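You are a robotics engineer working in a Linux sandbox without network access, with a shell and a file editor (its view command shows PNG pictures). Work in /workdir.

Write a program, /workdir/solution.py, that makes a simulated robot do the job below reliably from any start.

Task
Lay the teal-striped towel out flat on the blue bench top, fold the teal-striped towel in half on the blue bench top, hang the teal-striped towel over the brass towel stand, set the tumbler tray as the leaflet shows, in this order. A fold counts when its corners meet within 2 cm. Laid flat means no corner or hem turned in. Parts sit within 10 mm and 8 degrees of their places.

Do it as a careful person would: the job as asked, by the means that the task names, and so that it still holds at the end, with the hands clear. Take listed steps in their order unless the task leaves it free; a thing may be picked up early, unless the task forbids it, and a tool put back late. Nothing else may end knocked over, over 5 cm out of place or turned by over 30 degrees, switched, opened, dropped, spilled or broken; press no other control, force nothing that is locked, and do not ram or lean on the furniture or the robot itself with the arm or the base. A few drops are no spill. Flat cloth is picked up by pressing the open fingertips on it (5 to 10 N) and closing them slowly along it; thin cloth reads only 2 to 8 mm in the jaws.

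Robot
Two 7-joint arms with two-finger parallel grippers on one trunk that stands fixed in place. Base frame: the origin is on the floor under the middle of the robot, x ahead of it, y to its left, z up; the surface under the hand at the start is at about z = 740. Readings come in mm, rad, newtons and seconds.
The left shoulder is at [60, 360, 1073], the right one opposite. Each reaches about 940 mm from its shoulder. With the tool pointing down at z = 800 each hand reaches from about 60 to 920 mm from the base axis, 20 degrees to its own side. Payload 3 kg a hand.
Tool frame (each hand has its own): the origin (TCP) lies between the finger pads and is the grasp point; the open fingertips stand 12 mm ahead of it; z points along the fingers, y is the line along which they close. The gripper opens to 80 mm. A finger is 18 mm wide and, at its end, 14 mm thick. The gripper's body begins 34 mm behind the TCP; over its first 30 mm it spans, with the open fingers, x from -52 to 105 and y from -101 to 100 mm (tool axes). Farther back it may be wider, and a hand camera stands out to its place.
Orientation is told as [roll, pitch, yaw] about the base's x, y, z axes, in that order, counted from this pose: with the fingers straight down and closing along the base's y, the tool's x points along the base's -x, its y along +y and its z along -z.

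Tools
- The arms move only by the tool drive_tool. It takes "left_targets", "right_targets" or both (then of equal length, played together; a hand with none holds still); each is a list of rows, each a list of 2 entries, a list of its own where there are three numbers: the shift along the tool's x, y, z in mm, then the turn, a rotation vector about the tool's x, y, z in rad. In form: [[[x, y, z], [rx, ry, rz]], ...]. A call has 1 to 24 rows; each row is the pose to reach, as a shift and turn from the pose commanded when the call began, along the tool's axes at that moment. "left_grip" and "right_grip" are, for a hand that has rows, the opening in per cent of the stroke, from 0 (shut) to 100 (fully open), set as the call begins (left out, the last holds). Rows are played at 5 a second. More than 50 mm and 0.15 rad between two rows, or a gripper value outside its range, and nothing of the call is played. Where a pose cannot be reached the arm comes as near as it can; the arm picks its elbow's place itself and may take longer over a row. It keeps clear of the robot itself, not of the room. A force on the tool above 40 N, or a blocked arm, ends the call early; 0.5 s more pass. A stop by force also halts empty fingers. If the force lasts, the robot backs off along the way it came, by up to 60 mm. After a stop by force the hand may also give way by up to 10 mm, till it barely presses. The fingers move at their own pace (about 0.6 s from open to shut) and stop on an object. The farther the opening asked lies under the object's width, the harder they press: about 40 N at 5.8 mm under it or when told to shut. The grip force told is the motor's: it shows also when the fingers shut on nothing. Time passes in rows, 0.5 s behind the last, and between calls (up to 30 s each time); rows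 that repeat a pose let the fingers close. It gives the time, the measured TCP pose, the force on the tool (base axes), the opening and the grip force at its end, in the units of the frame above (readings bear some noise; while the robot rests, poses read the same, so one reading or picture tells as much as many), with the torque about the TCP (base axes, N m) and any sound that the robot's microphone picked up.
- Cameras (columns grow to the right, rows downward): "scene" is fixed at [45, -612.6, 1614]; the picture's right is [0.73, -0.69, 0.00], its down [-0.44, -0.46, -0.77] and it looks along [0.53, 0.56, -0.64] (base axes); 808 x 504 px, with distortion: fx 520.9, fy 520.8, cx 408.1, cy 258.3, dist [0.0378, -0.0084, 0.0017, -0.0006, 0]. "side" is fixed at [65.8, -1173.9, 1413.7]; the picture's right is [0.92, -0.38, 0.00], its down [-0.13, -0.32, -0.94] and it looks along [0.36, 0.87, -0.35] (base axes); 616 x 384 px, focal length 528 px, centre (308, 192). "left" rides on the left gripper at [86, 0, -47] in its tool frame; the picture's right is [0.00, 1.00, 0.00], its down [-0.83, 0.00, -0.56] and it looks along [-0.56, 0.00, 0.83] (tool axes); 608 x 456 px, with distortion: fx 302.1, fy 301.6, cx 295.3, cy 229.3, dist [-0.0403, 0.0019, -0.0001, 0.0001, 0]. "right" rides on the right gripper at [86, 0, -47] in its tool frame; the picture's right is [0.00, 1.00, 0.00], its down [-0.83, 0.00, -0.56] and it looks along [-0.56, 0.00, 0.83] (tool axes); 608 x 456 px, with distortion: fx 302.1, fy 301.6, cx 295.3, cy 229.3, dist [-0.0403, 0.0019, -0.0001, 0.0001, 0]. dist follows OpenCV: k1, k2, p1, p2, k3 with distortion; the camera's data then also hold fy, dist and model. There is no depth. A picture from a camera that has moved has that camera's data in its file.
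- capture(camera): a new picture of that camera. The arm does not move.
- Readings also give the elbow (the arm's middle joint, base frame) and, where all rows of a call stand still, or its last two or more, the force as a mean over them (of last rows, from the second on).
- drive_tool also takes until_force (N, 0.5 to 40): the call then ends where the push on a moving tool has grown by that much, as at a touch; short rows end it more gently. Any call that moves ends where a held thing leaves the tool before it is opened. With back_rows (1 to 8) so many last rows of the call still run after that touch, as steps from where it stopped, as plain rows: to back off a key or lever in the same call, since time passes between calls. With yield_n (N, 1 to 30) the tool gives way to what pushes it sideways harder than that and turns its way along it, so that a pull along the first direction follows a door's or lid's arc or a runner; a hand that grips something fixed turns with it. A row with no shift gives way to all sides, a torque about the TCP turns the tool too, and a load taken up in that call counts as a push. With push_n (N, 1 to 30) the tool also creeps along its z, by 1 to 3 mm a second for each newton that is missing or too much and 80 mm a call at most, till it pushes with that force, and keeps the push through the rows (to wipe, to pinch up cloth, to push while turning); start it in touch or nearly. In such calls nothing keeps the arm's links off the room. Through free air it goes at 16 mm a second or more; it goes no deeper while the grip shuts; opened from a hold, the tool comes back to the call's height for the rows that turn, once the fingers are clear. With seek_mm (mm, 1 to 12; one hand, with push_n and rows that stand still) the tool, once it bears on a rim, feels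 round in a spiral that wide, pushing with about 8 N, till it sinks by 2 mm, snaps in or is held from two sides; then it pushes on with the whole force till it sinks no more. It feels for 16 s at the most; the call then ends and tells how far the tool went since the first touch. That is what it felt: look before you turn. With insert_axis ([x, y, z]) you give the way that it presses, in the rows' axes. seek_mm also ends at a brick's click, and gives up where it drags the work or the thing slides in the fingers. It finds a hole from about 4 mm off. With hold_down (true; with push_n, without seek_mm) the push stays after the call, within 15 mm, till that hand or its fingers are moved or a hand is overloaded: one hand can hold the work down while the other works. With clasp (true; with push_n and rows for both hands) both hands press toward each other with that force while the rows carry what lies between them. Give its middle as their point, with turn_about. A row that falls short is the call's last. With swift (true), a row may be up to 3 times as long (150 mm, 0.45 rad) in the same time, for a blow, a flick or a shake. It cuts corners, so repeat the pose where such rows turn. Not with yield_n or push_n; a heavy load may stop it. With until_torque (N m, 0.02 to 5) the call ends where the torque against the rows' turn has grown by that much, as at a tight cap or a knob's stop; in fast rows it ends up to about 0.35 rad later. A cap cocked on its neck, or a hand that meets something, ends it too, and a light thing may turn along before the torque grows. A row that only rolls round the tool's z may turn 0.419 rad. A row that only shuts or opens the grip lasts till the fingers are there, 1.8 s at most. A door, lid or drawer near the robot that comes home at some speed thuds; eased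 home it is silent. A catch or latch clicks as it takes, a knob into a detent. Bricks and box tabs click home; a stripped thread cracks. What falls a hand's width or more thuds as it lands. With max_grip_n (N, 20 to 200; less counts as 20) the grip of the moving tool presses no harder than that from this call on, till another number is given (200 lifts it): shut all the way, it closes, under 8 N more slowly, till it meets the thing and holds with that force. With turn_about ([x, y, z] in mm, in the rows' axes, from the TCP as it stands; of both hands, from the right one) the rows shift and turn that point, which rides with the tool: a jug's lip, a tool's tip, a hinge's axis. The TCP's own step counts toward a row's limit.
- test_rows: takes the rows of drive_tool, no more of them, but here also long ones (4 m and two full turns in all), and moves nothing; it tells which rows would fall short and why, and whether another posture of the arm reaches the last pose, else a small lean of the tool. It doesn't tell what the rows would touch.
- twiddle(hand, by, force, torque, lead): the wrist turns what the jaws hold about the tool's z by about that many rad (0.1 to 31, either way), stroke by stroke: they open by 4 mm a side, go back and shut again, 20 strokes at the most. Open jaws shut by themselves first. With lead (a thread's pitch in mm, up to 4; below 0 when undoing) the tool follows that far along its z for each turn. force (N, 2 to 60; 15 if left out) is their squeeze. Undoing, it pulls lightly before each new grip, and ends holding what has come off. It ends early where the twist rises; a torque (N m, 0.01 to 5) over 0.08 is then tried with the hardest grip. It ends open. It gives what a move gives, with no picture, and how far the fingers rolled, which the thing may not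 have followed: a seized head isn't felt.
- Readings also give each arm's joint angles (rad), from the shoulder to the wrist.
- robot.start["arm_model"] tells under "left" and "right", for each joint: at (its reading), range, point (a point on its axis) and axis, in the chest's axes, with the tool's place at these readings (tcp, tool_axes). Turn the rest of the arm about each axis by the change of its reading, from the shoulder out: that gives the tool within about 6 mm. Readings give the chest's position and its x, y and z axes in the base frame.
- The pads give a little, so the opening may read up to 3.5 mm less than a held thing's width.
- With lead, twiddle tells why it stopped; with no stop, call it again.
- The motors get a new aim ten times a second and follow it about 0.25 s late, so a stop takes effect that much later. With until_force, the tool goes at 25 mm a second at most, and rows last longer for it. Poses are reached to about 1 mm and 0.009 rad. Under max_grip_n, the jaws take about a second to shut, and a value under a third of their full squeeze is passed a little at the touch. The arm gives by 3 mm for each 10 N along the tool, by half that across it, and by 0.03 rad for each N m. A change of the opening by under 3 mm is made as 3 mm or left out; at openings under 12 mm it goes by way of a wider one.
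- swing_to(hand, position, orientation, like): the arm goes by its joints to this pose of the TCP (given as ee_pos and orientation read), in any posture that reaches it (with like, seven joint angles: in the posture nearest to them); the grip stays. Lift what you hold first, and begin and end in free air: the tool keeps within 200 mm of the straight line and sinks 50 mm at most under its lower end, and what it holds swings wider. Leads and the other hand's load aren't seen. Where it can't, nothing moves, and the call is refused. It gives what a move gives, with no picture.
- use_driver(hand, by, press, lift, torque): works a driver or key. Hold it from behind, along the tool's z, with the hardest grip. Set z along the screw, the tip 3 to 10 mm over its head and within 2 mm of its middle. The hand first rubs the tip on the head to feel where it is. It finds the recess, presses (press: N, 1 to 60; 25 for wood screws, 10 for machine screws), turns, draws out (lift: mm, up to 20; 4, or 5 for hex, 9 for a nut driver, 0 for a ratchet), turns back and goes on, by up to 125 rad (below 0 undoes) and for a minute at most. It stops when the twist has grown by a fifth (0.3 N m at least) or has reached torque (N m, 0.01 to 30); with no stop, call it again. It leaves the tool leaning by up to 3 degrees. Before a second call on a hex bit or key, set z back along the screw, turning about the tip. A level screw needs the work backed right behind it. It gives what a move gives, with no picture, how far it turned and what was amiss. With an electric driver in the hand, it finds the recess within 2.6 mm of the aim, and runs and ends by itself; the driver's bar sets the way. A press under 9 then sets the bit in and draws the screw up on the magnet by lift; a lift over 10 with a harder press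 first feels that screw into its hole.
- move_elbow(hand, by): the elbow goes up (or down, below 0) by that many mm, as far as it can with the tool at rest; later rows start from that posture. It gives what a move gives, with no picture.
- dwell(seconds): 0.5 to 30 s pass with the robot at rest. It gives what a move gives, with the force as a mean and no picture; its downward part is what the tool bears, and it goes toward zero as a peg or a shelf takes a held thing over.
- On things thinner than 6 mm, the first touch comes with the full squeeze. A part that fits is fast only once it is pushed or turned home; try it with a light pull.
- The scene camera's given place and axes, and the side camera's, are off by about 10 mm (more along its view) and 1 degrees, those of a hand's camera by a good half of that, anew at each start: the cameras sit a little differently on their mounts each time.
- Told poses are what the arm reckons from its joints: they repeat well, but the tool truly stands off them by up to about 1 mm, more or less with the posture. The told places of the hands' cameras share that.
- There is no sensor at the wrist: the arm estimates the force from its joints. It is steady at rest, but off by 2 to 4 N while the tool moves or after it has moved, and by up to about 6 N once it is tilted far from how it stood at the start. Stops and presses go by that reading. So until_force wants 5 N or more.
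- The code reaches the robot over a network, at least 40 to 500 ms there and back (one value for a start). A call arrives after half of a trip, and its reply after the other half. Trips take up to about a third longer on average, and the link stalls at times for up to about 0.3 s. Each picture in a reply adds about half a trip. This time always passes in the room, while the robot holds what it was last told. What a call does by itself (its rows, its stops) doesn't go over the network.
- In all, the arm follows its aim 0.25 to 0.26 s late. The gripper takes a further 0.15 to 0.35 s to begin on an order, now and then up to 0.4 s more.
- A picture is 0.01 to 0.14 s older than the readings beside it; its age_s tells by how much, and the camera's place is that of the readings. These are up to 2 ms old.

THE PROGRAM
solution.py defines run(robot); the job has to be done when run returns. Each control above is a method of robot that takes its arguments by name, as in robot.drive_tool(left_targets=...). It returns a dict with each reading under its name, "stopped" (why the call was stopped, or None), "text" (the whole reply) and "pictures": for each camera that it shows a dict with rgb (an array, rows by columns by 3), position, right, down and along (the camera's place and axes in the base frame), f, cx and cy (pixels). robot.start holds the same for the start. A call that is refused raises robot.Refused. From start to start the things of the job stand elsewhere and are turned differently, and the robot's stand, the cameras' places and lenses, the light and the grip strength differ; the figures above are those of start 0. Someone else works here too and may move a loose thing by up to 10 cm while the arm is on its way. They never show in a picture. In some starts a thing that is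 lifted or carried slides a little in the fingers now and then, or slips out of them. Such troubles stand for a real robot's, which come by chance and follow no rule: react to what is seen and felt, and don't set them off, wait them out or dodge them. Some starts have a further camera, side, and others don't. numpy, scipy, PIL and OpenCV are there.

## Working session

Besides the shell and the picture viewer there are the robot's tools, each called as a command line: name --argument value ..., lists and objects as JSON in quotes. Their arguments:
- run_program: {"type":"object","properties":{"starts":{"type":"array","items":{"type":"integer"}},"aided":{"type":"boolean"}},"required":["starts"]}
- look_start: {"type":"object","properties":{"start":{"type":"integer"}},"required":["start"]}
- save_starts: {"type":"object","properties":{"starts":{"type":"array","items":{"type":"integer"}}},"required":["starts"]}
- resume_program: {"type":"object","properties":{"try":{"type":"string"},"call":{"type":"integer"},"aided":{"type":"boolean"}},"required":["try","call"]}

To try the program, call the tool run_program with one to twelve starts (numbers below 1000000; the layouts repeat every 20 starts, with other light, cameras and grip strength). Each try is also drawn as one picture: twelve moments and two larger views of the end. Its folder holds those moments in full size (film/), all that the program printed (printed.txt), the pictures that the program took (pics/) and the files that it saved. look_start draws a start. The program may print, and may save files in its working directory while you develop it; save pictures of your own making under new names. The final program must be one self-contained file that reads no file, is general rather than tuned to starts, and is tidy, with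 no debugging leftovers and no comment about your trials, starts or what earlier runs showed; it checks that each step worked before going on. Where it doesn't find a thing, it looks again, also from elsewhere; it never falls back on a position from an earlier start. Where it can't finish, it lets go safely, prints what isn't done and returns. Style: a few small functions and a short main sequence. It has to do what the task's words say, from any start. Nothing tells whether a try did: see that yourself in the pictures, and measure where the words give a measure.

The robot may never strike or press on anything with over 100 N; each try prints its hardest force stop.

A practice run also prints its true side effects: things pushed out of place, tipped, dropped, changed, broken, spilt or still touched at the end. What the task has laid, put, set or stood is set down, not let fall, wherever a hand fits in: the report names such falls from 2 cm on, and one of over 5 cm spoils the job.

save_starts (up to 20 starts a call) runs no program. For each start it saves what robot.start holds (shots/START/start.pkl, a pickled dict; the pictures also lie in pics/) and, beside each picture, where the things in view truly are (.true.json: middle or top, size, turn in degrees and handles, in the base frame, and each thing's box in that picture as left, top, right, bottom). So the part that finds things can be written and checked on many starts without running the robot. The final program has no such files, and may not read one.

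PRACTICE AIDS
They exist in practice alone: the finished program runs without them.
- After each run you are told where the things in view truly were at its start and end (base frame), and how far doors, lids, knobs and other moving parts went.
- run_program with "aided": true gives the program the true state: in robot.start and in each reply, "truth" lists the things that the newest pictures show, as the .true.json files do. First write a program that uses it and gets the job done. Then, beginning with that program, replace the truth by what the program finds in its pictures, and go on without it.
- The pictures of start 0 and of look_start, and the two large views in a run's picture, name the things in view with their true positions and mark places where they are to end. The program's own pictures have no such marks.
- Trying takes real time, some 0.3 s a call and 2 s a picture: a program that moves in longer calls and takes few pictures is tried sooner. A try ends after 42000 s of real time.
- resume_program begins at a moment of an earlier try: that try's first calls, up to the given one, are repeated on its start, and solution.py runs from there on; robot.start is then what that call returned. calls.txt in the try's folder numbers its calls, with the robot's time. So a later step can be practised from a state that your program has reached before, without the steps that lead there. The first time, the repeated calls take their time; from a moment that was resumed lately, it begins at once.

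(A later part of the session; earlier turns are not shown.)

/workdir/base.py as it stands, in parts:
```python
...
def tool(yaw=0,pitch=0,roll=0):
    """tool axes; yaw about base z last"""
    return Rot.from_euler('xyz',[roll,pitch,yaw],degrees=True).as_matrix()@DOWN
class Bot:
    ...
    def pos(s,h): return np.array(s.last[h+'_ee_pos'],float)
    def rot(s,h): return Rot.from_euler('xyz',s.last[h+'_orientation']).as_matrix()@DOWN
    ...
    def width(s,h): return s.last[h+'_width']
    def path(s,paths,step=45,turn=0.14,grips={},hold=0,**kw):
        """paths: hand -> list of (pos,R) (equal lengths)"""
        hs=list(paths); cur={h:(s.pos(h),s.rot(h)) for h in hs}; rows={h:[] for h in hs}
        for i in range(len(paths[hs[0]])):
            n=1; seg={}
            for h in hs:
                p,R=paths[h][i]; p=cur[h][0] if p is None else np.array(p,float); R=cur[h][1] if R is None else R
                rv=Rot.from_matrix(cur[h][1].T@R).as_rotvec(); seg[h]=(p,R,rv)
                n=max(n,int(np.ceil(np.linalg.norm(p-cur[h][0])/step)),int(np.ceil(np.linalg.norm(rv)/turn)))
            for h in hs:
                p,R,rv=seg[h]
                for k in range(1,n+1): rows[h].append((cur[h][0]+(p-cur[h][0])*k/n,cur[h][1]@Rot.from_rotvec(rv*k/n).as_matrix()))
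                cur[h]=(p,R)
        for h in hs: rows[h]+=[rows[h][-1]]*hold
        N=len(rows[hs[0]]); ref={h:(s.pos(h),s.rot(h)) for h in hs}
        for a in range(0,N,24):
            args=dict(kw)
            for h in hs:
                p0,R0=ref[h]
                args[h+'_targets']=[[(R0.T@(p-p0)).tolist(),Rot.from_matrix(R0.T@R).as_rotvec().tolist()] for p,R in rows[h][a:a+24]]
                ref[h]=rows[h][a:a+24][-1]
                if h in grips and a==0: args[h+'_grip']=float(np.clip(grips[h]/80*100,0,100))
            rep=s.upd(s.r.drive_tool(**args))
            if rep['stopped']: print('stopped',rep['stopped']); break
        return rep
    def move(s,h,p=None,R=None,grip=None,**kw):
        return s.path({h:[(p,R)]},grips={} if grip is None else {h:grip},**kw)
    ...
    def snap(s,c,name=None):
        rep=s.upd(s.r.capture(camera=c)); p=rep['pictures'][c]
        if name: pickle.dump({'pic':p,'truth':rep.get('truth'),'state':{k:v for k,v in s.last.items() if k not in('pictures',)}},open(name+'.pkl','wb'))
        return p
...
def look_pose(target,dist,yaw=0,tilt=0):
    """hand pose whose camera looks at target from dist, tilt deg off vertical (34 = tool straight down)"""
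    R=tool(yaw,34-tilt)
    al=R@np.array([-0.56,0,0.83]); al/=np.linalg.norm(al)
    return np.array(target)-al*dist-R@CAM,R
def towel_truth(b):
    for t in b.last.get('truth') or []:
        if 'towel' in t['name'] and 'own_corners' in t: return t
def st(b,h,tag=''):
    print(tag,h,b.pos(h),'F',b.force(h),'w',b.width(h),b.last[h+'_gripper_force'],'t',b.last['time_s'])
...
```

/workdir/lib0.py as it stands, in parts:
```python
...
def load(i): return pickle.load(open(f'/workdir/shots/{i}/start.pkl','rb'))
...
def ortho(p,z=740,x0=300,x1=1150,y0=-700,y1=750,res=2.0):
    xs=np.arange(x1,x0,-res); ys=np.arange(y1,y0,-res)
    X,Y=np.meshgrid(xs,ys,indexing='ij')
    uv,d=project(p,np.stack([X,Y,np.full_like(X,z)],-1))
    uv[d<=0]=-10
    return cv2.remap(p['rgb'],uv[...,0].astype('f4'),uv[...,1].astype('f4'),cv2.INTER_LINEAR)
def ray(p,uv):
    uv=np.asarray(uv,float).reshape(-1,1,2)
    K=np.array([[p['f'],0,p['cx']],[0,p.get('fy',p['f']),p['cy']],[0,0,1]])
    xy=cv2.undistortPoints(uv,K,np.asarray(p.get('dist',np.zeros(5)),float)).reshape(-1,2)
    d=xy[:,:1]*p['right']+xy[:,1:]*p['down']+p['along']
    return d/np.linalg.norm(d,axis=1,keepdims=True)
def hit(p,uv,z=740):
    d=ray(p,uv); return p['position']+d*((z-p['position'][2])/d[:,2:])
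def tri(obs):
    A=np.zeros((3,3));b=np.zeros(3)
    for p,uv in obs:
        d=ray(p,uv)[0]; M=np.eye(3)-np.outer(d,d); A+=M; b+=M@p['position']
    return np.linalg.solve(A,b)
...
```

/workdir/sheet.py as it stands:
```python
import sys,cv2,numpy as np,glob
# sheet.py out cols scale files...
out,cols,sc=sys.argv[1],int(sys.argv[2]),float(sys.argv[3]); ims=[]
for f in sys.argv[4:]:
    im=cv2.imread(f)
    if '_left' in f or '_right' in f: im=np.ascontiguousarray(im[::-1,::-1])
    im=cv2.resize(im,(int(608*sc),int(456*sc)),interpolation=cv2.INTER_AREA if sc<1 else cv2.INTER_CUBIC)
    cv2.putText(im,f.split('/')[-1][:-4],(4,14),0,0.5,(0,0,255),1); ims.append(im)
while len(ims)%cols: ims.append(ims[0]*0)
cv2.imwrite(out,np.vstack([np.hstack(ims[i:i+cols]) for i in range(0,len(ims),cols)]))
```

View /workdir/tmp/a.png

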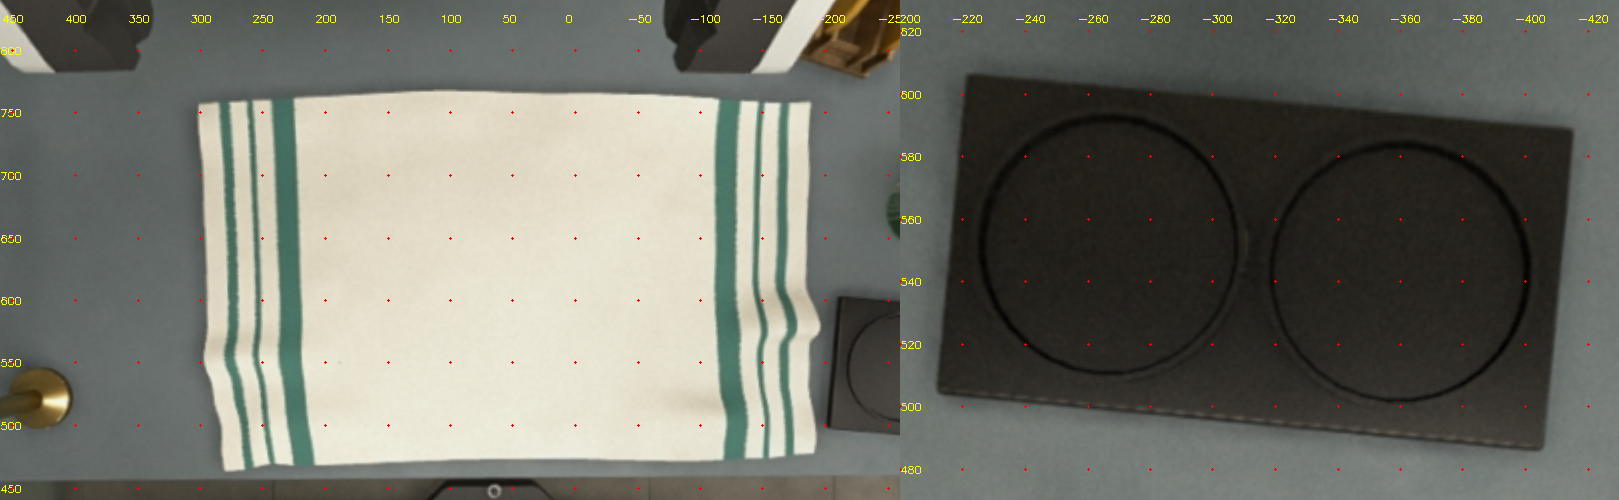

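View /workdir/tmp/b.png

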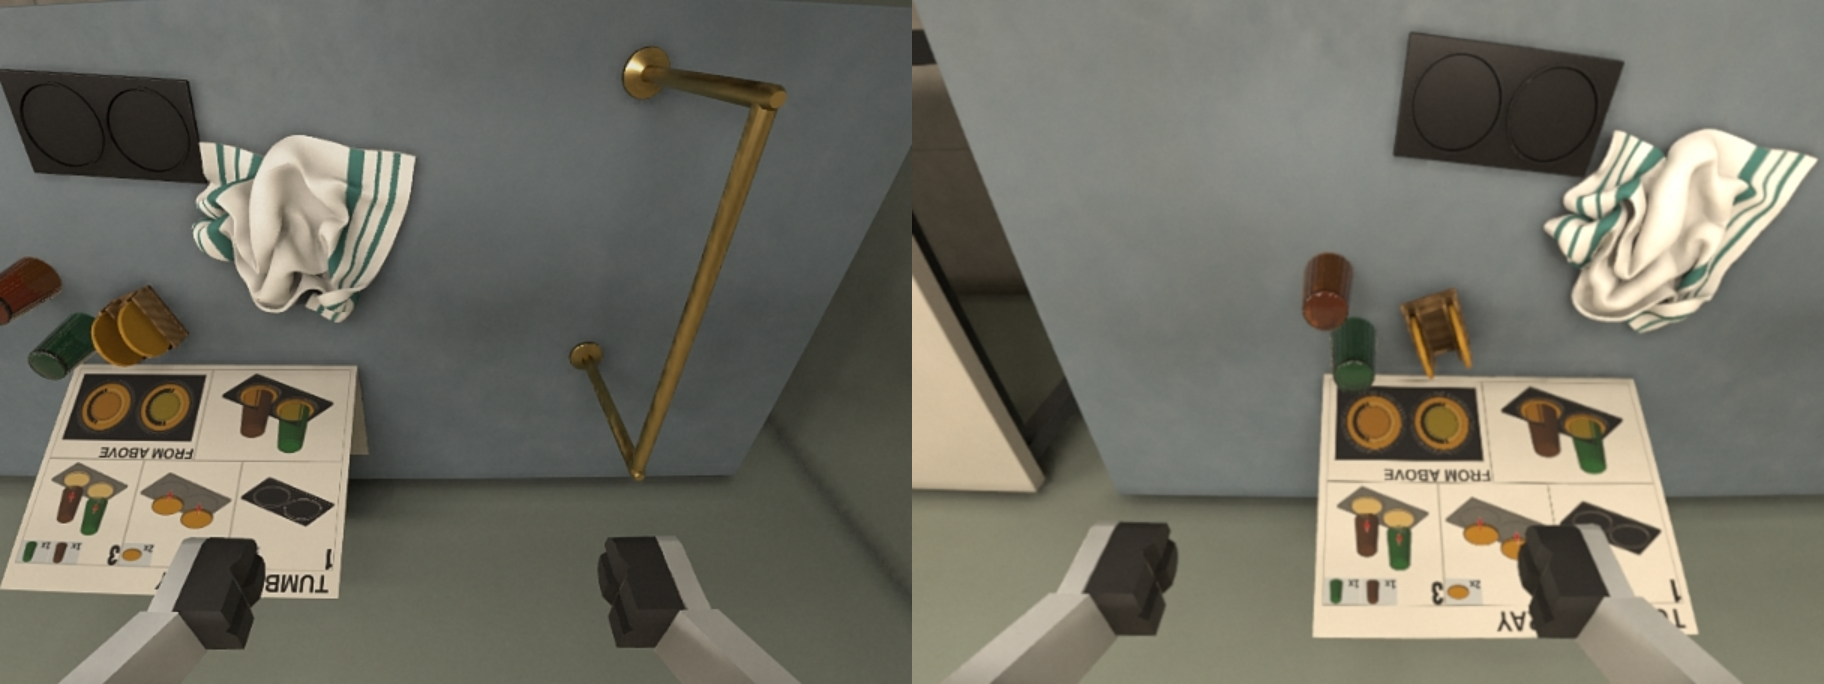

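```bash
cd /workdir; cat >> base.py <<'E'
def both(b,x,z,yc=100,sep=438,Rl=None,Rr=None):
    return ([x,yc+sep/2,z],Rl),([x,yc-sep/2,z],Rr)
def go(b,pts,**kw):
    return b.path({'left':[p[0] for p in pts],'right':[p[1] for p in pts]},**kw)
def pinch2(b,h,xy,R,opening=36,zt=740,press=7):
    b.path({h:[([xy[0],xy[1],zt+90],R),([xy[0],xy[1],zt+22],R)]},grips={h:opening}); st(b,h,'above')
    b.move(h,hold=2,push_n=press); st(b,h,'press')
    b.move(h,grip=0,hold=4,push_n=press,max_grip_n=80); st(b,h,'shut')
def corners(b,c='side'):
    b.snap(c); t=towel_truth(b); print(t and (t['own_corners'],t['lies_open'],t['top_z'])); return np.array(t['own_corners']) if t else None
E
cat > t1.py <<'E'
def run(robot):
    b=Bot(robot)
    print(robot.test_rows(left_targets=[[[0,-300,300],[0,0,0]],[[-400,-500,300],[0,0,0]]]))
    b.path({'left':[([560,120,1000],tool(-90)),([600,50,950],tool(-180))],'right':[([510,-200,1000],tool(0)),([510,-176,900],tool(0))]})
    pinch2(b,'right',[506,-176],tool(0)); b.snap('right')
    b.path({'right':[([500,-176,775],None),([400,-170,785],None)]},step=20); st(b,'right')
    c=corners(b)
    f=c[1]; u=c[0]-c[1]; u[2]=0; u/=np.linalg.norm(u); n=np.array([u[1],-u[0],0]); print(u,n)
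    yaw=np.degrees(np.arctan2(u[1],u[0])); yaw=yaw-360 if yaw>0 else yaw
    pinch2(b,'left',f+u*22+n*22,tool(yaw)); b.snap('left')
    pl,pr=b.pos('left'),b.pos('right'); sep=np.linalg.norm((pl-pr)[:2]); print('sep',sep)
    pts=[]
    for a,z,cx,cy in [(0,900,520,-120),(20,1050,530,-20),(55,1170,520,60),(90,1215,510,100)]:
        d=np.array([np.cos(np.radians(a)),np.sin(np.radians(a)),0])*245/2; m=np.array([cx,cy,z])
        pts.append(((m+d,tool(-180+a)),(m-d,tool(a))))
    go(b,pts,step=30,hold=3); st(b,'left'); st(b,'right'); corners(b); b.snap('left'); b.snap('right')
    go(b,[both(b,490,1210,100,252),both(b,520,1185,100,252),both(b,755,980,100,252)],step=20); c=corners(b); st(b,'left'); st(b,'right')
    go(b,[both(b,700,935,100,252),both(b,600,860,100,252)],step=20); c=corners(b); b.snap('left'); b.snap('right')
    x0=(c[2,0]+c[3,0])/2; y0=(c[2,1]+c[3,1])/2
    go(b,[both(b,x0+45,795,y0,252),both(b,x0+22,768,y0,252)],step=15); c=corners(b); b.snap('left'); b.snap('right'); st(b,'left'); st(b,'right')
    go(b,[both(b,x0+22,768,y0,252),both(b,x0+22,768,y0,252),both(b,x0+16,768,y0,252),both(b,x0+16,768,y0,252)],grips={'left':30,'right':30}); b.snap('left'); b.snap('right')
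    go(b,[both(b,x0+16,860,y0,252)],step=30); corners(b)
    b.path({'left':[look_pose([620,100,740],400,0,5)],'right':[([500,-350,1100],tool(0))]},grips={'left':80})
    corners(b,'left')
E
cat base.py t1.py > solution.py
```

```text
(no output)
```

resume_program --try "runs/008_start3" --call 40 --aided true

```text
start 3: the program ran to its end; ended at 116 s after 34 calls; force stops 0; side effects: none; picture: runs/009_start3/film.png
truly, at the start (base frame, mm): teal-striped towel middle [614.0, 87.0, 760.0], its own corners [[484.0, 23.0, 743.0], [598.0, 62.0, 743.0], [721.0, 75.0, 762.0], [536.0, 245.0, 744.0]], 33% lying open; blue bench top top [815.0, 20.0, 740.0], turned -90.0 degrees; tumbler tray middle [548.0, -314.0, 744.0], turned 85.0 degrees; round mat middle [838.0, -199.0, 784.0], turned -18.0 degrees; tooth glass middle [678.0, -288.0, 783.0], turned -87.0 degrees; round mat middle [824.0, -241.0, 784.0], turned -18.0 degrees; tooth glass middle [719.0, -385.0, 783.0], turned -122.0 degrees
truly, at the end (base frame, mm): teal-striped towel middle [582.0, -48.0, 759.0], its own corners [[539.0, -148.0, 767.0], [690.0, -106.0, 743.0], [560.0, 106.0, 743.0], [495.0, -113.0, 743.0]], 30% lying open; blue bench top top [815.0, 20.0, 740.0], turned -90.0 degrees; tumbler tray middle [548.0, -314.0, 744.0], turned 85.0 degrees; round mat middle [838.0, -199.0, 784.0], turned -18.0 degrees; tooth glass middle [678.0, -288.0, 783.0], turned -87.0 degrees; round mat middle [824.0, -241.0, 784.0], turned -18.0 degrees; tooth glass middle [719.0, -385.0, 783.0], turned -122.0 degrees
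20.0, 680.0], 'yaw': -90.0}, {'name': 'tumbler tray', 'centre': [548.0, -314.0, 744.0], 'size': [200.0, 106.0, 9.0], 'yaw': 85.0, 'tilt': 0, 'foot_top_z': [740.0, 749.0]}, {'name': 'round mat', 'centre': [838.0, -199.0, 784.0], 'size': [76.0, 76.0, 6.0], 'yaw': -18.0, 'tilt': 90, 'foot_top_z': [744.0, 824.0]}, {'name': 'tooth glass', 'centre': [678.0, -288.0, 783.0], 'size': [59.0, 58.0, 85.0], 'yaw': -87.0, 'tilt': 180, 'foot_top_z': [740.0, 825.0]}, {'name': 'round mat', 'centre': [824.0, -241.0, 784.0], 'size': [76.0, 76.0, 6.0], 'yaw': -18.0, 'tilt': 90, 'foot_top_z': [744.0, 824.0]}, {'name': 'tooth glass', 'centre': [719.0, -385.0, 783.0], 'size': [59.0, 58.0, 85.0], 'yaw': -122.0, 'tilt': 180, 'foot_top_z': [740.0, 825.0]}], 'pictures': {}}
above right [ 505.9 -176.2  761.8] F [-1.5 -1.4 -1. ] w 35.7 0.0 t 69.3
press right [ 506.2 -176.2  756.3] F [-0.7 -2.2  6.5] w 35.7 0.0 t 70.7
shut right [ 506.6 -175.1  756.3] F [-2.  -0.3  8.3] w 3.4 23.9 t 74.5
 right [ 399.6 -171.   781.2] F [ 0.2 -1.1  0.6] w 3.4 24.0 t 77.2
([[379.0, -173.0, 767.0], [660.0, -235.0, 747.0], [755.0, 218.0, 743.0], [467.0, 258.0, 744.0]], 0.96, 772.0)
[-0.97651302  0.21545839  0.        ] [0.21545839 0.97651302 0.        ]
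above left [ 640.6 -200.3  833.9] F [0.5 1.9 1.6] w 35.7 0.1 t 80.4
press left [ 640.5 -200.   829. ] F [0.8 0.9 2.2] w 35.7 0.1 t 81.8
shut left [ 640.3 -199.8  822.8] F [-0.5  0.9  2.3] w 0.0 19.3 t 84.0
sep 242.51614379253184
 left [ 511.5  222.7 1213.7] F [ 0.7  0.9 -0.8] w 0.0 18.3 t 91.5
 right [ 510.4  -22.1 1214.7] F [ 1.1 -1.4 -1.5] w 3.0 25.1 t 91.5
([[513.0, -42.0, 1201.0], [573.0, -10.0, 927.0], [558.0, 112.0, 743.0], [522.0, -101.0, 766.0]], 0.15, 1206.0)
([[757.0, -46.0, 967.0], [701.0, -91.0, 743.0], [556.0, 110.0, 743.0], [497.0, -113.0, 743.0]], 0.31, 971.0)
 left [755.  226.2 980.6] F [-0.4  2.2  1.7] w 0.0 18.5 t 97.8
 right [755.2 -26.1 981.1] F [-1.4 -0.4  0.3] w 3.0 23.5 t 97.8
([[602.0, -46.0, 845.0], [700.0, -92.0, 743.0], [556.0, 109.0, 743.0], [497.0, -112.0, 743.0]], 0.31, 850.0)
([[550.0, -146.0, 754.0], [690.0, -106.0, 743.0], [560.0, 106.0, 743.0], [495.0, -113.0, 743.0]], 0.3, 810.0)
 left [548.7 124.6 768.7] F [0.4 0.3 4.3] w 0.0 19.5 t 105.9
 right [ 548.  -126.7  768.4] F [ 0.5 -1.7  2.6] w 3.0 23.9 t 105.9
([[539.0, -148.0, 767.0], [690.0, -106.0, 743.0], [560.0, 106.0, 743.0], [495.0, -113.0, 743.0]], 0.3, 803.0)
([[539.0, -148.0, 767.0], [690.0, -106.0, 743.0], [560.0, 106.0, 743.0], [495.0, -113.0, 743.0]], 0.3, 803.0)
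```

```bash
cd /workdir; head -c 900 runs/009_start3/printed.txt; echo; tail -36 runs/009_start3/calls.txt | head -16
```

```text
{'stopped': None, 'text': 'left hand would fall short: row 2 (row 2: the arm is stretched; short by 427.0 mm and 0.0 rad; no clear posture reaches the last pose from here)', 'left hand would fall short': 'row 2 (row 2: the arm is stretched; short by 427.0 mm and 0.0 rad; no clear posture reaches the last pose from here)', 'truth': [{'name': 'teal-striped towel', 'centre': [622.0, 42.0, 744.0], 'corners': [[761.0, -192.0, 748.0], [759.0, 285.0, 743.0], [474.0, 265.0, 744.0], [486.0, -198.0, 743.0]], 'top_z': 760.0, 'own_corners': [[486.0, -198.0, 743.0], [761.0, -192.0, 748.0], [759.0, 285.0, 743.0], [474.0, 265.0, 744.0]], 'lies_open': 0.97}, {'name': 'blue bench top', 'top': [815.0, 20.0, 740.0], 'size': [1420.0, 680.0], 'yaw': -90.0}, {'name': 'tumbler tray', 'centre': [548.0, -314.0, 744.0], 'size': [200.0, 106.0, 9.0], 'yaw': 85.0, 'tilt': 0, 'foot_top_z': [740.0, 749.0]}, {'name': '
39 60.5 s drive_tool
40 60.8 s capture
41 61.3 s test_rows
42 66.8 s drive_tool
43 69.3 s drive_tool
44 70.7 s drive_tool
45 74.5 s drive_tool
46 74.8 s capture
47 77.2 s drive_tool
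48 77.5 s capture
49 80.4 s drive_tool
50 81.8 s drive_tool
51 84.0 s drive_tool
52 84.3 s capture
53 90.2 s drive_tool
54 91.5 s drive_tool
```

View /workdir/runs/009_start3/film.png

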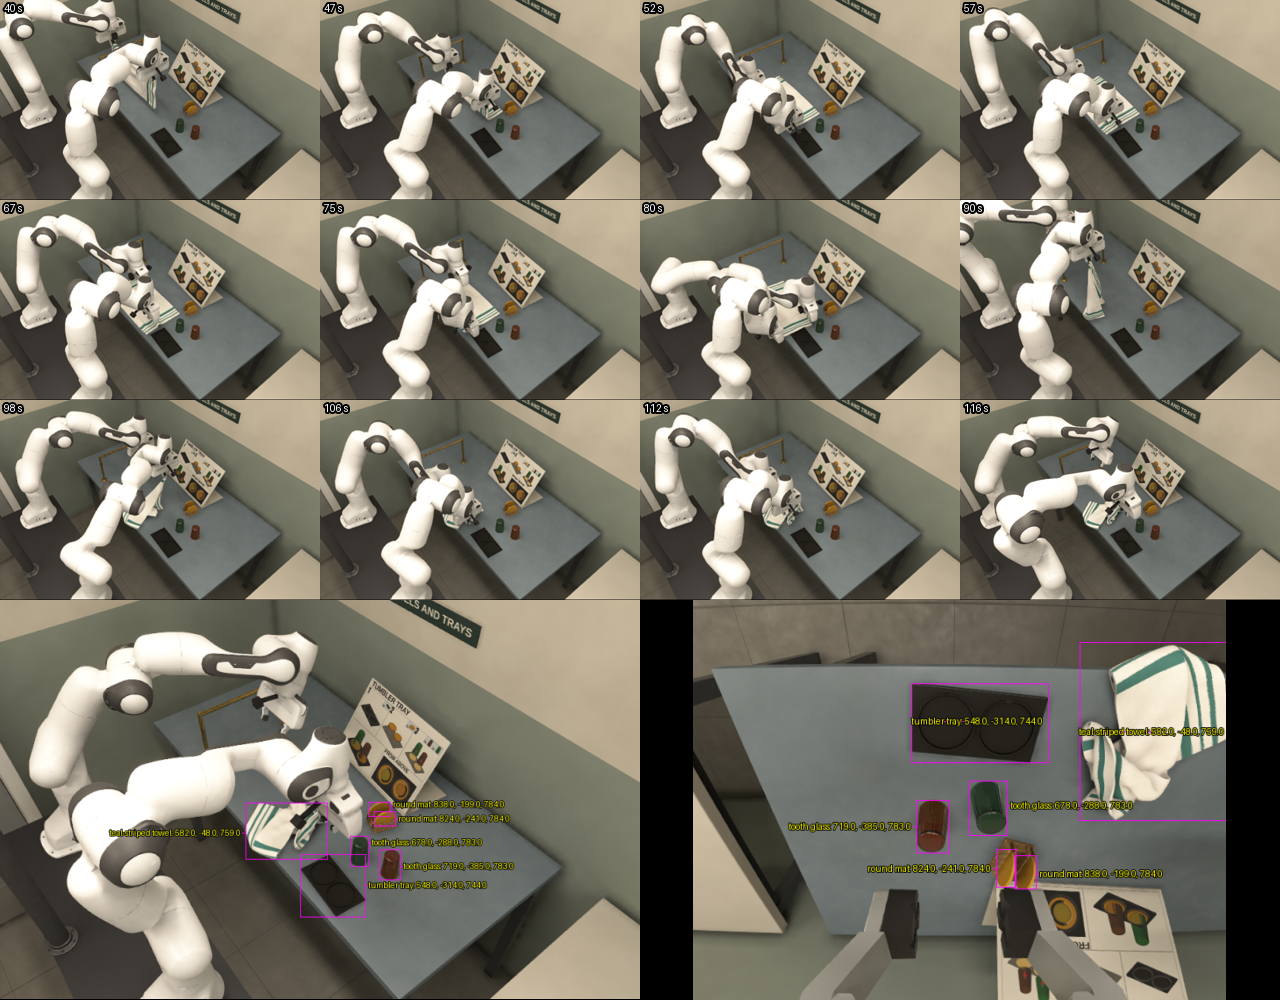

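```bash
cd /workdir; cat >> base.py <<'E'
def pinch3(b,h,xy,R,opening=36,zt=740,press=7):
    tip=np.array([xy[0],xy[1],zt+4.]); z=R[:,2]; lift=9*abs(R[2,0])
    p=tip-z*12+[0,0,lift]
    b.path({h:[(p-z*80,R),(p-z*5,R)]},grips={h:opening}); st(b,h,'above')
    b.move(h,hold=2,push_n=press); st(b,h,'press')
    b.move(h,grip=0,hold=3,push_n=press,max_grip_n=200); st(b,h,'shut')
E
cat > t1.py <<'E'
def run(robot):
    b=Bot(robot)
    b.path({'left':[([620,250,900],tool(0))]})
    pinch3(b,'left',[620,250],tool(0))
    b.path({'left':[([620,255,764],None),([620,315,764],None)]},step=20)
    b.path({'left':[([620,315,764],None),([620,325,764],None),([620,335,764],None)]},grips={'left':36})
    b.path({'left':[([620,250,900],None),([620,120,1000],tool(-90)),([640,50,950],tool(-180,25))],'right':[(None,None),([510,-200,1000],tool(0)),([510,-176,900],tool(0))]})
    c=corners(b)
    pinch3(b,'right',c[0]+[22,22,0],tool(0)); b.snap('right')
    pinch3(b,'left',c[1]+[-22,22,0],tool(-180,25)); b.snap('left')
    if min(b.width('left'),b.width('right'))<1.5: return
    pl,pr=b.pos('left'),b.pos('right'); sep=np.linalg.norm((pl-pr)[:2]); print('sep',sep)
    pts=[]
    for a,z,cx,cy,t in [(0,860,600,-70,25),(20,1020,560,0,10),(55,1170,530,60,0),(90,1215,510,100,0)]:
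        d=np.array([np.cos(np.radians(a)),np.sin(np.radians(a)),0])*240/2; m=np.array([cx,cy,z])
        pts.append(((m+d,tool(-180+a,t)),(m-d,tool(a))))
    go(b,pts,step=30,hold=3); st(b,'left'); st(b,'right'); corners(b); b.snap('left'); b.snap('right')
    go(b,[both(b,490,1210,100,252),both(b,520,1185,100,252),both(b,755,980,100,252)],step=20); c=corners(b); st(b,'left'); st(b,'right')
    go(b,[both(b,700,935,100,252),both(b,600,860,100,252)],step=20); c=corners(b); b.snap('left'); b.snap('right')
    x0=(c[2,0]+c[3,0])/2; y0=(c[2,1]+c[3,1])/2
    go(b,[both(b,x0+45,795,y0,252),both(b,x0+22,768,y0,252)],step=15); c=corners(b); b.snap('left'); b.snap('right'); st(b,'left'); st(b,'right')
    go(b,[both(b,x0+22,768,y0,252),both(b,x0+22,768,y0,252),both(b,x0+16,768,y0,252),both(b,x0+16,768,y0,252)],grips={'left':30,'right':30}); b.snap('left'); b.snap('right')
    go(b,[both(b,x0+16,860,y0,252)],step=30); corners(b)
    b.path({'left':[look_pose([620,100,740],400,0,5)],'right':[([500,-350,1100],tool(0))]},grips={'left':80})
    corners(b,'left')
E
cat base.py t1.py > solution.py
```

```text
(no output)
```

resume_program --try "runs/008_start3" --call 40 --aided true

```text
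start 3: the program ran to its end; ended at 94 s after 17 calls; force stops 0; side effects: service towel is still touched; picture: runs/010_start3/film.png
truly, at the start (base frame, mm): teal-striped towel middle [614.0, 87.0, 760.0], its own corners [[484.0, 23.0, 743.0], [598.0, 62.0, 743.0], [721.0, 75.0, 762.0], [536.0, 245.0, 744.0]], 33% lying open; blue bench top top [815.0, 20.0, 740.0], turned -90.0 degrees; tumbler tray middle [548.0, -314.0, 744.0], turned 85.0 degrees; round mat middle [838.0, -199.0, 784.0], turned -18.0 degrees; tooth glass middle [678.0, -288.0, 783.0], turned -87.0 degrees; round mat middle [824.0, -241.0, 784.0], turned -18.0 degrees; tooth glass middle [719.0, -385.0, 783.0], turned -122.0 degrees
truly, at the end (base frame, mm): teal-striped towel middle [613.0, 113.0, 743.0], its own corners [[470.0, -100.0, 742.0], [755.0, -121.0, 748.0], [753.0, 353.0, 743.0], [469.0, 339.0, 745.0]], 97% lying open; blue bench top top [815.0, 20.0, 740.0], turned -90.0 degrees; tumbler tray middle [548.0, -314.0, 744.0], turned 85.0 degrees; round mat middle [838.0, -199.0, 784.0], turned -18.0 degrees; tooth glass middle [678.0, -288.0, 783.0], turned -87.0 degrees; round mat middle [824.0, -241.0, 784.0], turned -18.0 degrees; tooth glass middle [719.0, -385.0, 783.0], turned -122.0 degrees; coaster rack middle [833.0, -220.0, 757.0], turned -108.0 degrees; tray leaflet middle [1027.0, -46.0, 873.0], turned -96.0 degrees
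above left [619.7 250.5 760.6] F [-0.3  1.2  1.9] w 36.5 0.0 t 64.9
press left [619.9 250.7 756.9] F [0.1 2.2 2.4] w 36.5 0.1 t 66.3
shut left [620.1 250.4 755.9] F [0.  0.7 5.5] w 3.8 15.8 t 69.5
([[471.0, -120.0, 743.0], [755.0, -122.0, 748.0], [753.0, 353.0, 743.0], [479.0, 347.0, 745.0]], 0.97, 759.0)
above right [492.9 -98.6 759.9] F [-1.  -0.6  2.1] w 35.7 0.1 t 83.0
press right [492.9 -98.6 757.3] F [-0.8 -1.7  4.7] w 35.7 0.1 t 84.4
shut right [493.  -98.2 756.8] F [-0.7 -2.   6.5] w 3.4 17.3 t 86.8
above left [683.6 -69.6 854.9] F [-0.1  1.4 -1.2] w 35.7 0.1 t 90.3
press left [687.6 -69.9 846.3] F [ 1.1  1.8 -1.3] w 35.7 0.1 t 91.7
shut left [690.9 -69.6 836.9] F [0.2 0.8 0.8] w 0.0 19.0 t 93.7
```

```bash
cd /workdir; ls runs/010_start3/film; tail -18 runs/010_start3/calls.txt | cut -c1-100; python3 sheet.py tmp/a.png 2 1.2 runs/010_start3/film/1[01]* $(ls runs/010_start3/pics/*.png | tail -n 2)
```

```text
00_60s.png
01_66s.png
02_66s.png
03_73s.png
04_73s.png
05_78s.png
06_78s.png
07_84s.png
08_84s.png
09_90s.png
10_90s.png
11_94s.png
40 60.8 s capture
41 63.3 s drive_tool
42 64.9 s drive_tool
43 66.3 s drive_tool
44 69.5 s drive_tool
45 71.1 s drive_tool
46 72.5 s drive_tool
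47 78.1 s drive_tool
48 79.7 s drive_tool
49 80.0 s capture
50 83.0 s drive_tool
51 84.4 s drive_tool
52 86.8 s drive_tool
53 87.1 s capture
54 90.3 s drive_tool
55 91.7 s drive_tool
56 93.7 s drive_tool
57 94.0 s capture
```

View /workdir/tmp/a.png

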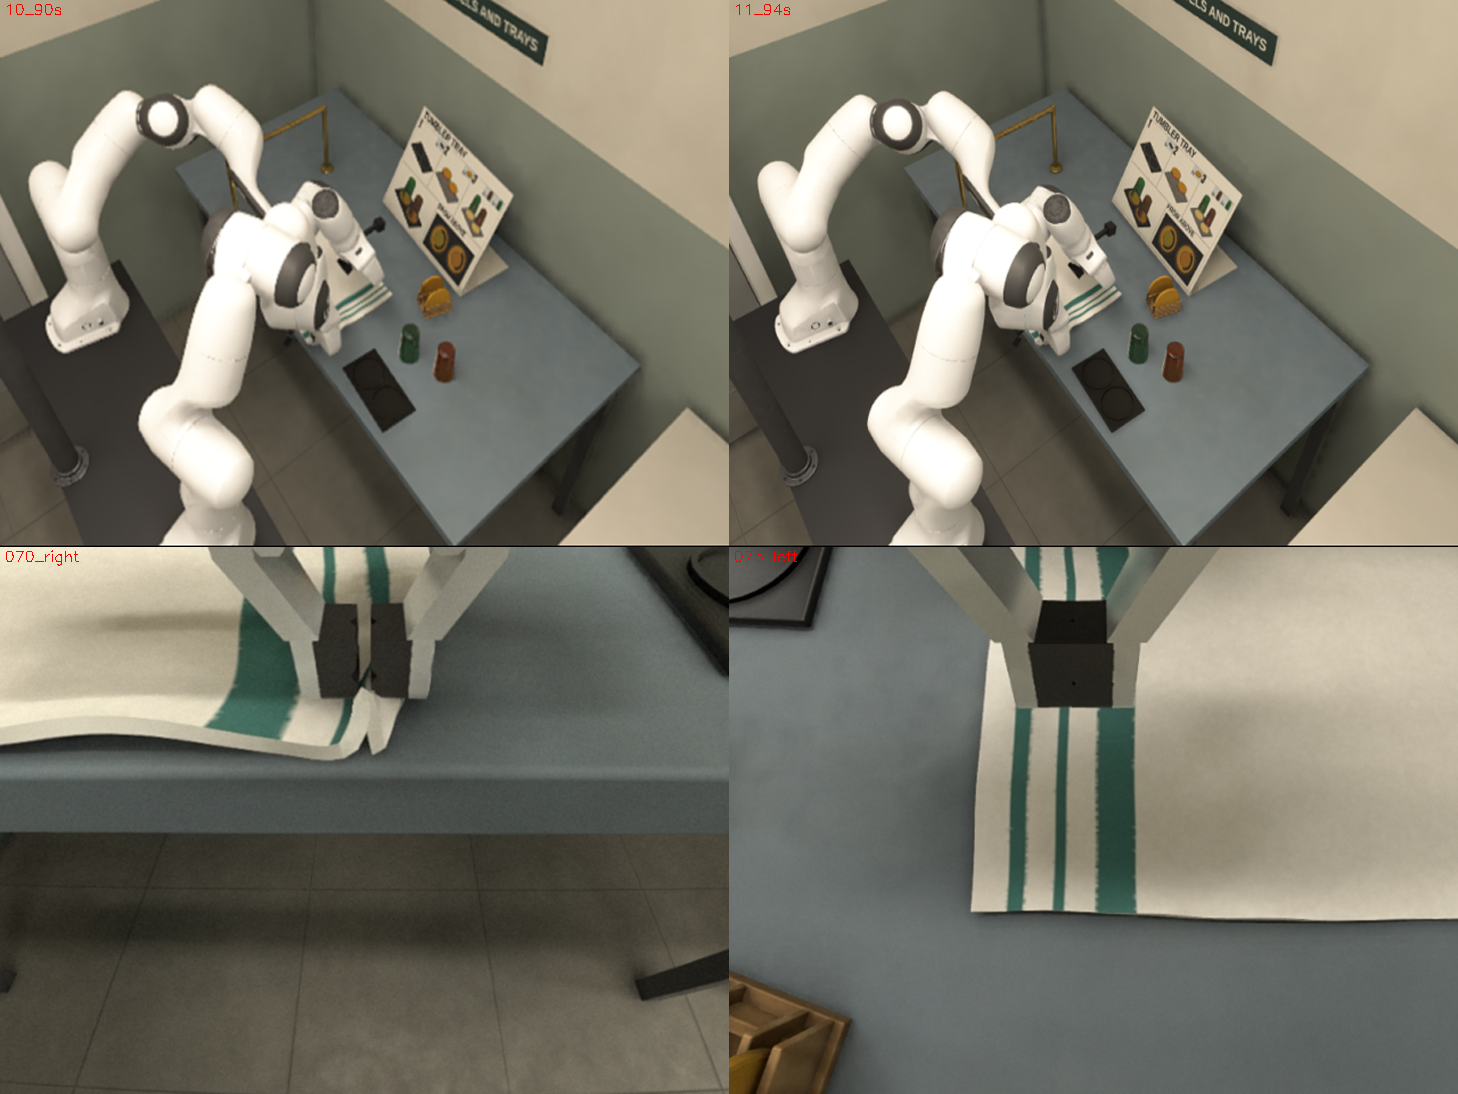

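```bash
cd /workdir; python3 -c "
from lib0 import *
P=load(1)['pictures']; l,r=P['left'],P['right']
def height(p,base,uv):
    d=ray(p,uv)[0]; t=((base[:2]-p['position'][:2])@d[:2])/(d[:2]@d[:2]); return p['position']+t*d
for b,t in [((645,73),(777,97)),((585,355),(637,476))]:
    B=hit(l,np.array(b)/1.5,743)[0]; print(B,height(l,B,np.array(t)/1.5))
bl=hit(r,np.array([[1324-912,375],[1633-912,379]])/1.5); print(bl,np.linalg.norm(bl[0]-bl[1]))
print(tri([(r,np.array([1697-912,633])/1.5),(l,np.array([338,598])/1.5)]),tri([(r,np.array([1313-912,636])/1.5),(l,np.array([1,590])/1.5)]))
import glob
for i in [5,6,10,19]:
    p=pickle.load(open(glob.glob(f'runs/00[56]_start{i}')[0]+'/a.pkl','rb'))['pic']; q=load(i)['pictures']['left']
    def brass(im):
        h=cv2.cvtColor(im,cv2.COLOR_RGB2HSV); return ((h[...,0]>12)&(h[...,0]<30)&(h[...,1]>90)).astype('u1')
    best=[]
    for z in range(900,1040,4):
        a=ortho(dict(p,rgb=brass(p['rgb'])),z,330,600,150,500,1).mean(0); b=ortho(dict(q,rgb=brass(q['rgb'])),z,450,600,150,500,1).mean(0)
        best.append((round(float(a@b),1),z,500-int(np.argmax(np.convolve(a,np.ones(15),'same')))))
    print(i,max(best))
"
```

```text
[439.06346552 403.86349888 743.        ] [439.74142375 403.78041351 962.65952199]
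[792.72517673 402.62179417 743.        ] [793.44143488 401.2928612  960.72461868]
[[ 814.66602843 -348.95653381  740.        ]
 [ 822.63846832   76.44969401  740.        ]] 425.4809260874583
[ 970.45455853   71.14230639 1001.74288598] [ 968.82131779 -352.74953844 1001.05277809]
5 (5.3, 956, 261)
6 (0.8, 992, 251)
10 (14.4, 948, 260)
19 (8.8, 952, 307)
```

```bash
cd /workdir; cat >> base.py <<'E'
def tipose(xy,R,zt=740):
    return np.array([xy[0],xy[1],zt+4.+9*abs(R[2,0])])-R[:,2]*12
def test(b,paths):
    args={}
    for h,pts in paths.items():
        p0,R0=b.pos(h),b.rot(h)
        args[h+'_targets']=[[(R0.T@(np.array(p)-p0)).tolist(),Rot.from_matrix(R0.T@R).as_rotvec().tolist()] for p,R in pts]
    return b.r.test_rows(**args)['text']
E
python3 - <<'E'
s=open('/workdir/t1.py').read()
s=s.replace("""    pinch3(b,'right',c[0]+[22,22,0],tool(0)); b.snap('right')
    pinch3(b,'left',c[1]+[-22,22,0],tool(-180,25)); b.snap('left')
""","""    ok=[]
    for tr,tl in [(0,0),(0,10),(-10,10),(-20,10),(-20,20),(0,20)]:
        Rr,Rl=tool(0,tr),tool(-180,tl); pr,pl=tipose(c[0]+[22,22,0],Rr),tipose(c[1]+[-22,22,0],Rl)
        t=test(b,{'left':[(pl-Rl[:,2]*80,Rl),(pl,Rl)],'right':[(pr-Rr[:,2]*80,Rr),(pr,Rr)]}); print(tr,tl,t)
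        if 'short' not in t: ok.append((tr,tl))
    tr,tl=(-20,20) if (-20,20) in ok or not ok else ok[-1]
    pinch3(b,'right',c[0]+[22,22,0],tool(0,tr)); b.snap('right')
    pinch3(b,'left',c[1]+[-22,22,0],tool(-180,tl)); b.snap('left')
""").replace("(0,860,600,-70,25),(20,1020,560,0,10)","(0,860,590,-70,20),(20,1020,560,0,10)").replace("(m-d,tool(a))","(m-d,tool(a,-t))")
open('/workdir/t1.py','w').write(s)
s=open('/workdir/base.py').read()
s=s.replace("            if rep['stopped']:","            for k in rep:\n                if 'short' in k or 'note' in k: print(k,rep[k])\n            if rep['stopped']:")
open('/workdir/base.py','w').write(s)
E
cat base.py t1.py > solution.py
```

```text
(no output)
```

resume_program --try "runs/008_start3" --call 40 --aided true

```text
start 3: the program ran to its end; ended at 130 s after 45 calls; force stops 0; side effects: none; picture: runs/011_start3/film.png
truly, at the start (base frame, mm): teal-striped towel middle [614.0, 87.0, 760.0], its own corners [[484.0, 23.0, 743.0], [598.0, 62.0, 743.0], [721.0, 75.0, 762.0], [536.0, 245.0, 744.0]], 33% lying open; blue bench top top [815.0, 20.0, 740.0], turned -90.0 degrees; tumbler tray middle [548.0, -314.0, 744.0], turned 85.0 degrees; round mat middle [838.0, -199.0, 784.0], turned -18.0 degrees; tooth glass middle [678.0, -288.0, 783.0], turned -87.0 degrees; round mat middle [824.0, -241.0, 784.0], turned -18.0 degrees; tooth glass middle [719.0, -385.0, 783.0], turned -122.0 degrees
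truly, at the end (base frame, mm): teal-striped towel middle [587.0, 81.0, 747.0], its own corners [[494.0, -64.0, 765.0], [510.0, 228.0, 759.0], [519.0, 228.0, 743.0], [491.0, -67.0, 743.0]], 47% lying open; blue bench top top [815.0, 20.0, 740.0], turned -90.0 degrees; tumbler tray middle [548.0, -314.0, 744.0], turned 85.0 degrees; round mat middle [838.0, -199.0, 784.0], turned -18.0 degrees; tooth glass middle [678.0, -288.0, 783.0], turned -87.0 degrees; round mat middle [824.0, -241.0, 784.0], turned -18.0 degrees; tooth glass middle [719.0, -385.0, 783.0], turned -122.0 degrees
7 rad; no clear posture reaches the last pose from here; it does with the tool turned by [-0.367, -0.367, 0.0] rad about the base axes)
0 10 left hand would fall short: row 1 (row 1: the arm would meet the other arm; short by 22.0 mm and 0.035 rad; no clear posture reaches the last pose from here; it does with the tool turned by [-0.367, -0.367, -0.07] rad about the base axes)
right hand would fall short: row 1 (row 1: the arm would meet the other arm; short by 11.0 mm and 0.0 rad; another posture of the arm reaches the last pose)
-10 10 every row is in reach
-20 10 every row is in reach
-20 20 every row is in reach
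0 20 left hand would fall short: row 1, 2 (row 1: the arm would meet the other arm; short by 50.0 mm and 0.017 rad; no clear posture reaches the last pose from here; it does with the tool turned by [0.0, -0.262, 0.0] rad about the base axes)
right hand would fall short: row 1, 2 (row 1: the arm would meet the other arm; short by 5.0 mm and 0.0 rad; another posture of the arm reaches the last pose)
above right [487.2 -99.3 762.3] F [ 0.2 -2.8  0.1] w 33.8 0.0 t 84.8
press right [489.2 -98.6 758.2] F [-0.1 -3.4  6.2] w 35.3 0.0 t 86.7
shut right [489.6 -98.2 758.1] F [ 0.5 -0.4  6.4] w 3.4 22.3 t 91.5
above left [ 727.5 -100.7  763.3] F [1.5 0.8 0.5] w 35.7 0.0 t 94.3
press left [ 730.4 -100.5  757.3] F [-0.2  0.1  3.9] w 35.7 0.2 t 95.7
shut left [ 732.3 -100.6  757.1] F [0.4 2.1 7.6] w 9.5 24.4 t 98.5
sep 242.71186621176963
 left [ 512.1  218.8 1212.2] F [2.3 0.9 0.2] w 3.0 24.1 t 106.3
 right [ 510.6  -18.5 1211.3] F [-0.4 -0.8  0.5] w 3.0 21.4 t 106.3
([[513.0, -37.0, 1199.0], [532.0, 211.0, 1168.0], [526.0, 228.0, 747.0], [519.0, -65.0, 759.0]], 0.08, 1210.0)
([[756.0, -43.0, 968.0], [775.0, 216.0, 936.0], [520.0, 226.0, 744.0], [495.0, -68.0, 743.0]], 0.6, 976.0)
 left [753.4 227.  979.3] F [-0.4 -1.2  1.9] w 3.0 23.6 t 112.5
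 right [754.  -25.  979.6] F [-2.1 -0.3  0.9] w 3.0 21.0 t 112.5
([[602.0, -46.0, 848.0], [621.0, 214.0, 819.0], [520.0, 226.0, 744.0], [495.0, -68.0, 743.0]], 0.51, 859.0)
([[532.0, -65.0, 757.0], [560.0, 201.0, 761.0], [516.0, 227.0, 744.0], [495.0, -68.0, 743.0]], 0.47, 769.0)
 left [528.9 204.4 768.8] F [ 1.2 -1.3  4.5] w 3.4 23.9 t 119.9
 right [530.5 -46.9 769.4] F [-0.3  1.2  0.7] w 3.4 21.6 t 119.9
([[494.0, -64.0, 765.0], [510.0, 228.0, 759.0], [519.0, 228.0, 743.0], [491.0, -67.0, 743.0]], 0.47, 765.0)
([[494.0, -64.0, 765.0], [510.0, 228.0, 759.0], [519.0, 228.0, 743.0], [491.0, -67.0, 743.0]], 0.47, 765.0)
```

```bash
cd /workdir; grep -n "short" runs/011_start3/printed.txt | cut -c1-250 | head -3;  python3 sheet.py tmp/a.png 4 0.72 $(ls runs/011_start3/pics/*.png | tail -n 16)
```

```text
5:0 0 left hand would fall short: row 1, 2 (row 1: the arm is stretched; short by 11.0 mm and 0.017 rad; no clear posture reaches the last pose from here; it does with the tool turned by [-0.367, -0.367, 0.0] rad about the base axes)
6:0 10 left hand would fall short: row 1 (row 1: the arm would meet the other arm; short by 22.0 mm and 0.035 rad; no clear posture reaches the last pose from here; it does with the tool turned by [-0.367, -0.367, -0.07] rad about the base axes)
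7:right hand would fall short: row 1 (row 1: the arm would meet the other arm; short by 11.0 mm and 0.0 rad; another posture of the arm reaches the last pose)
```

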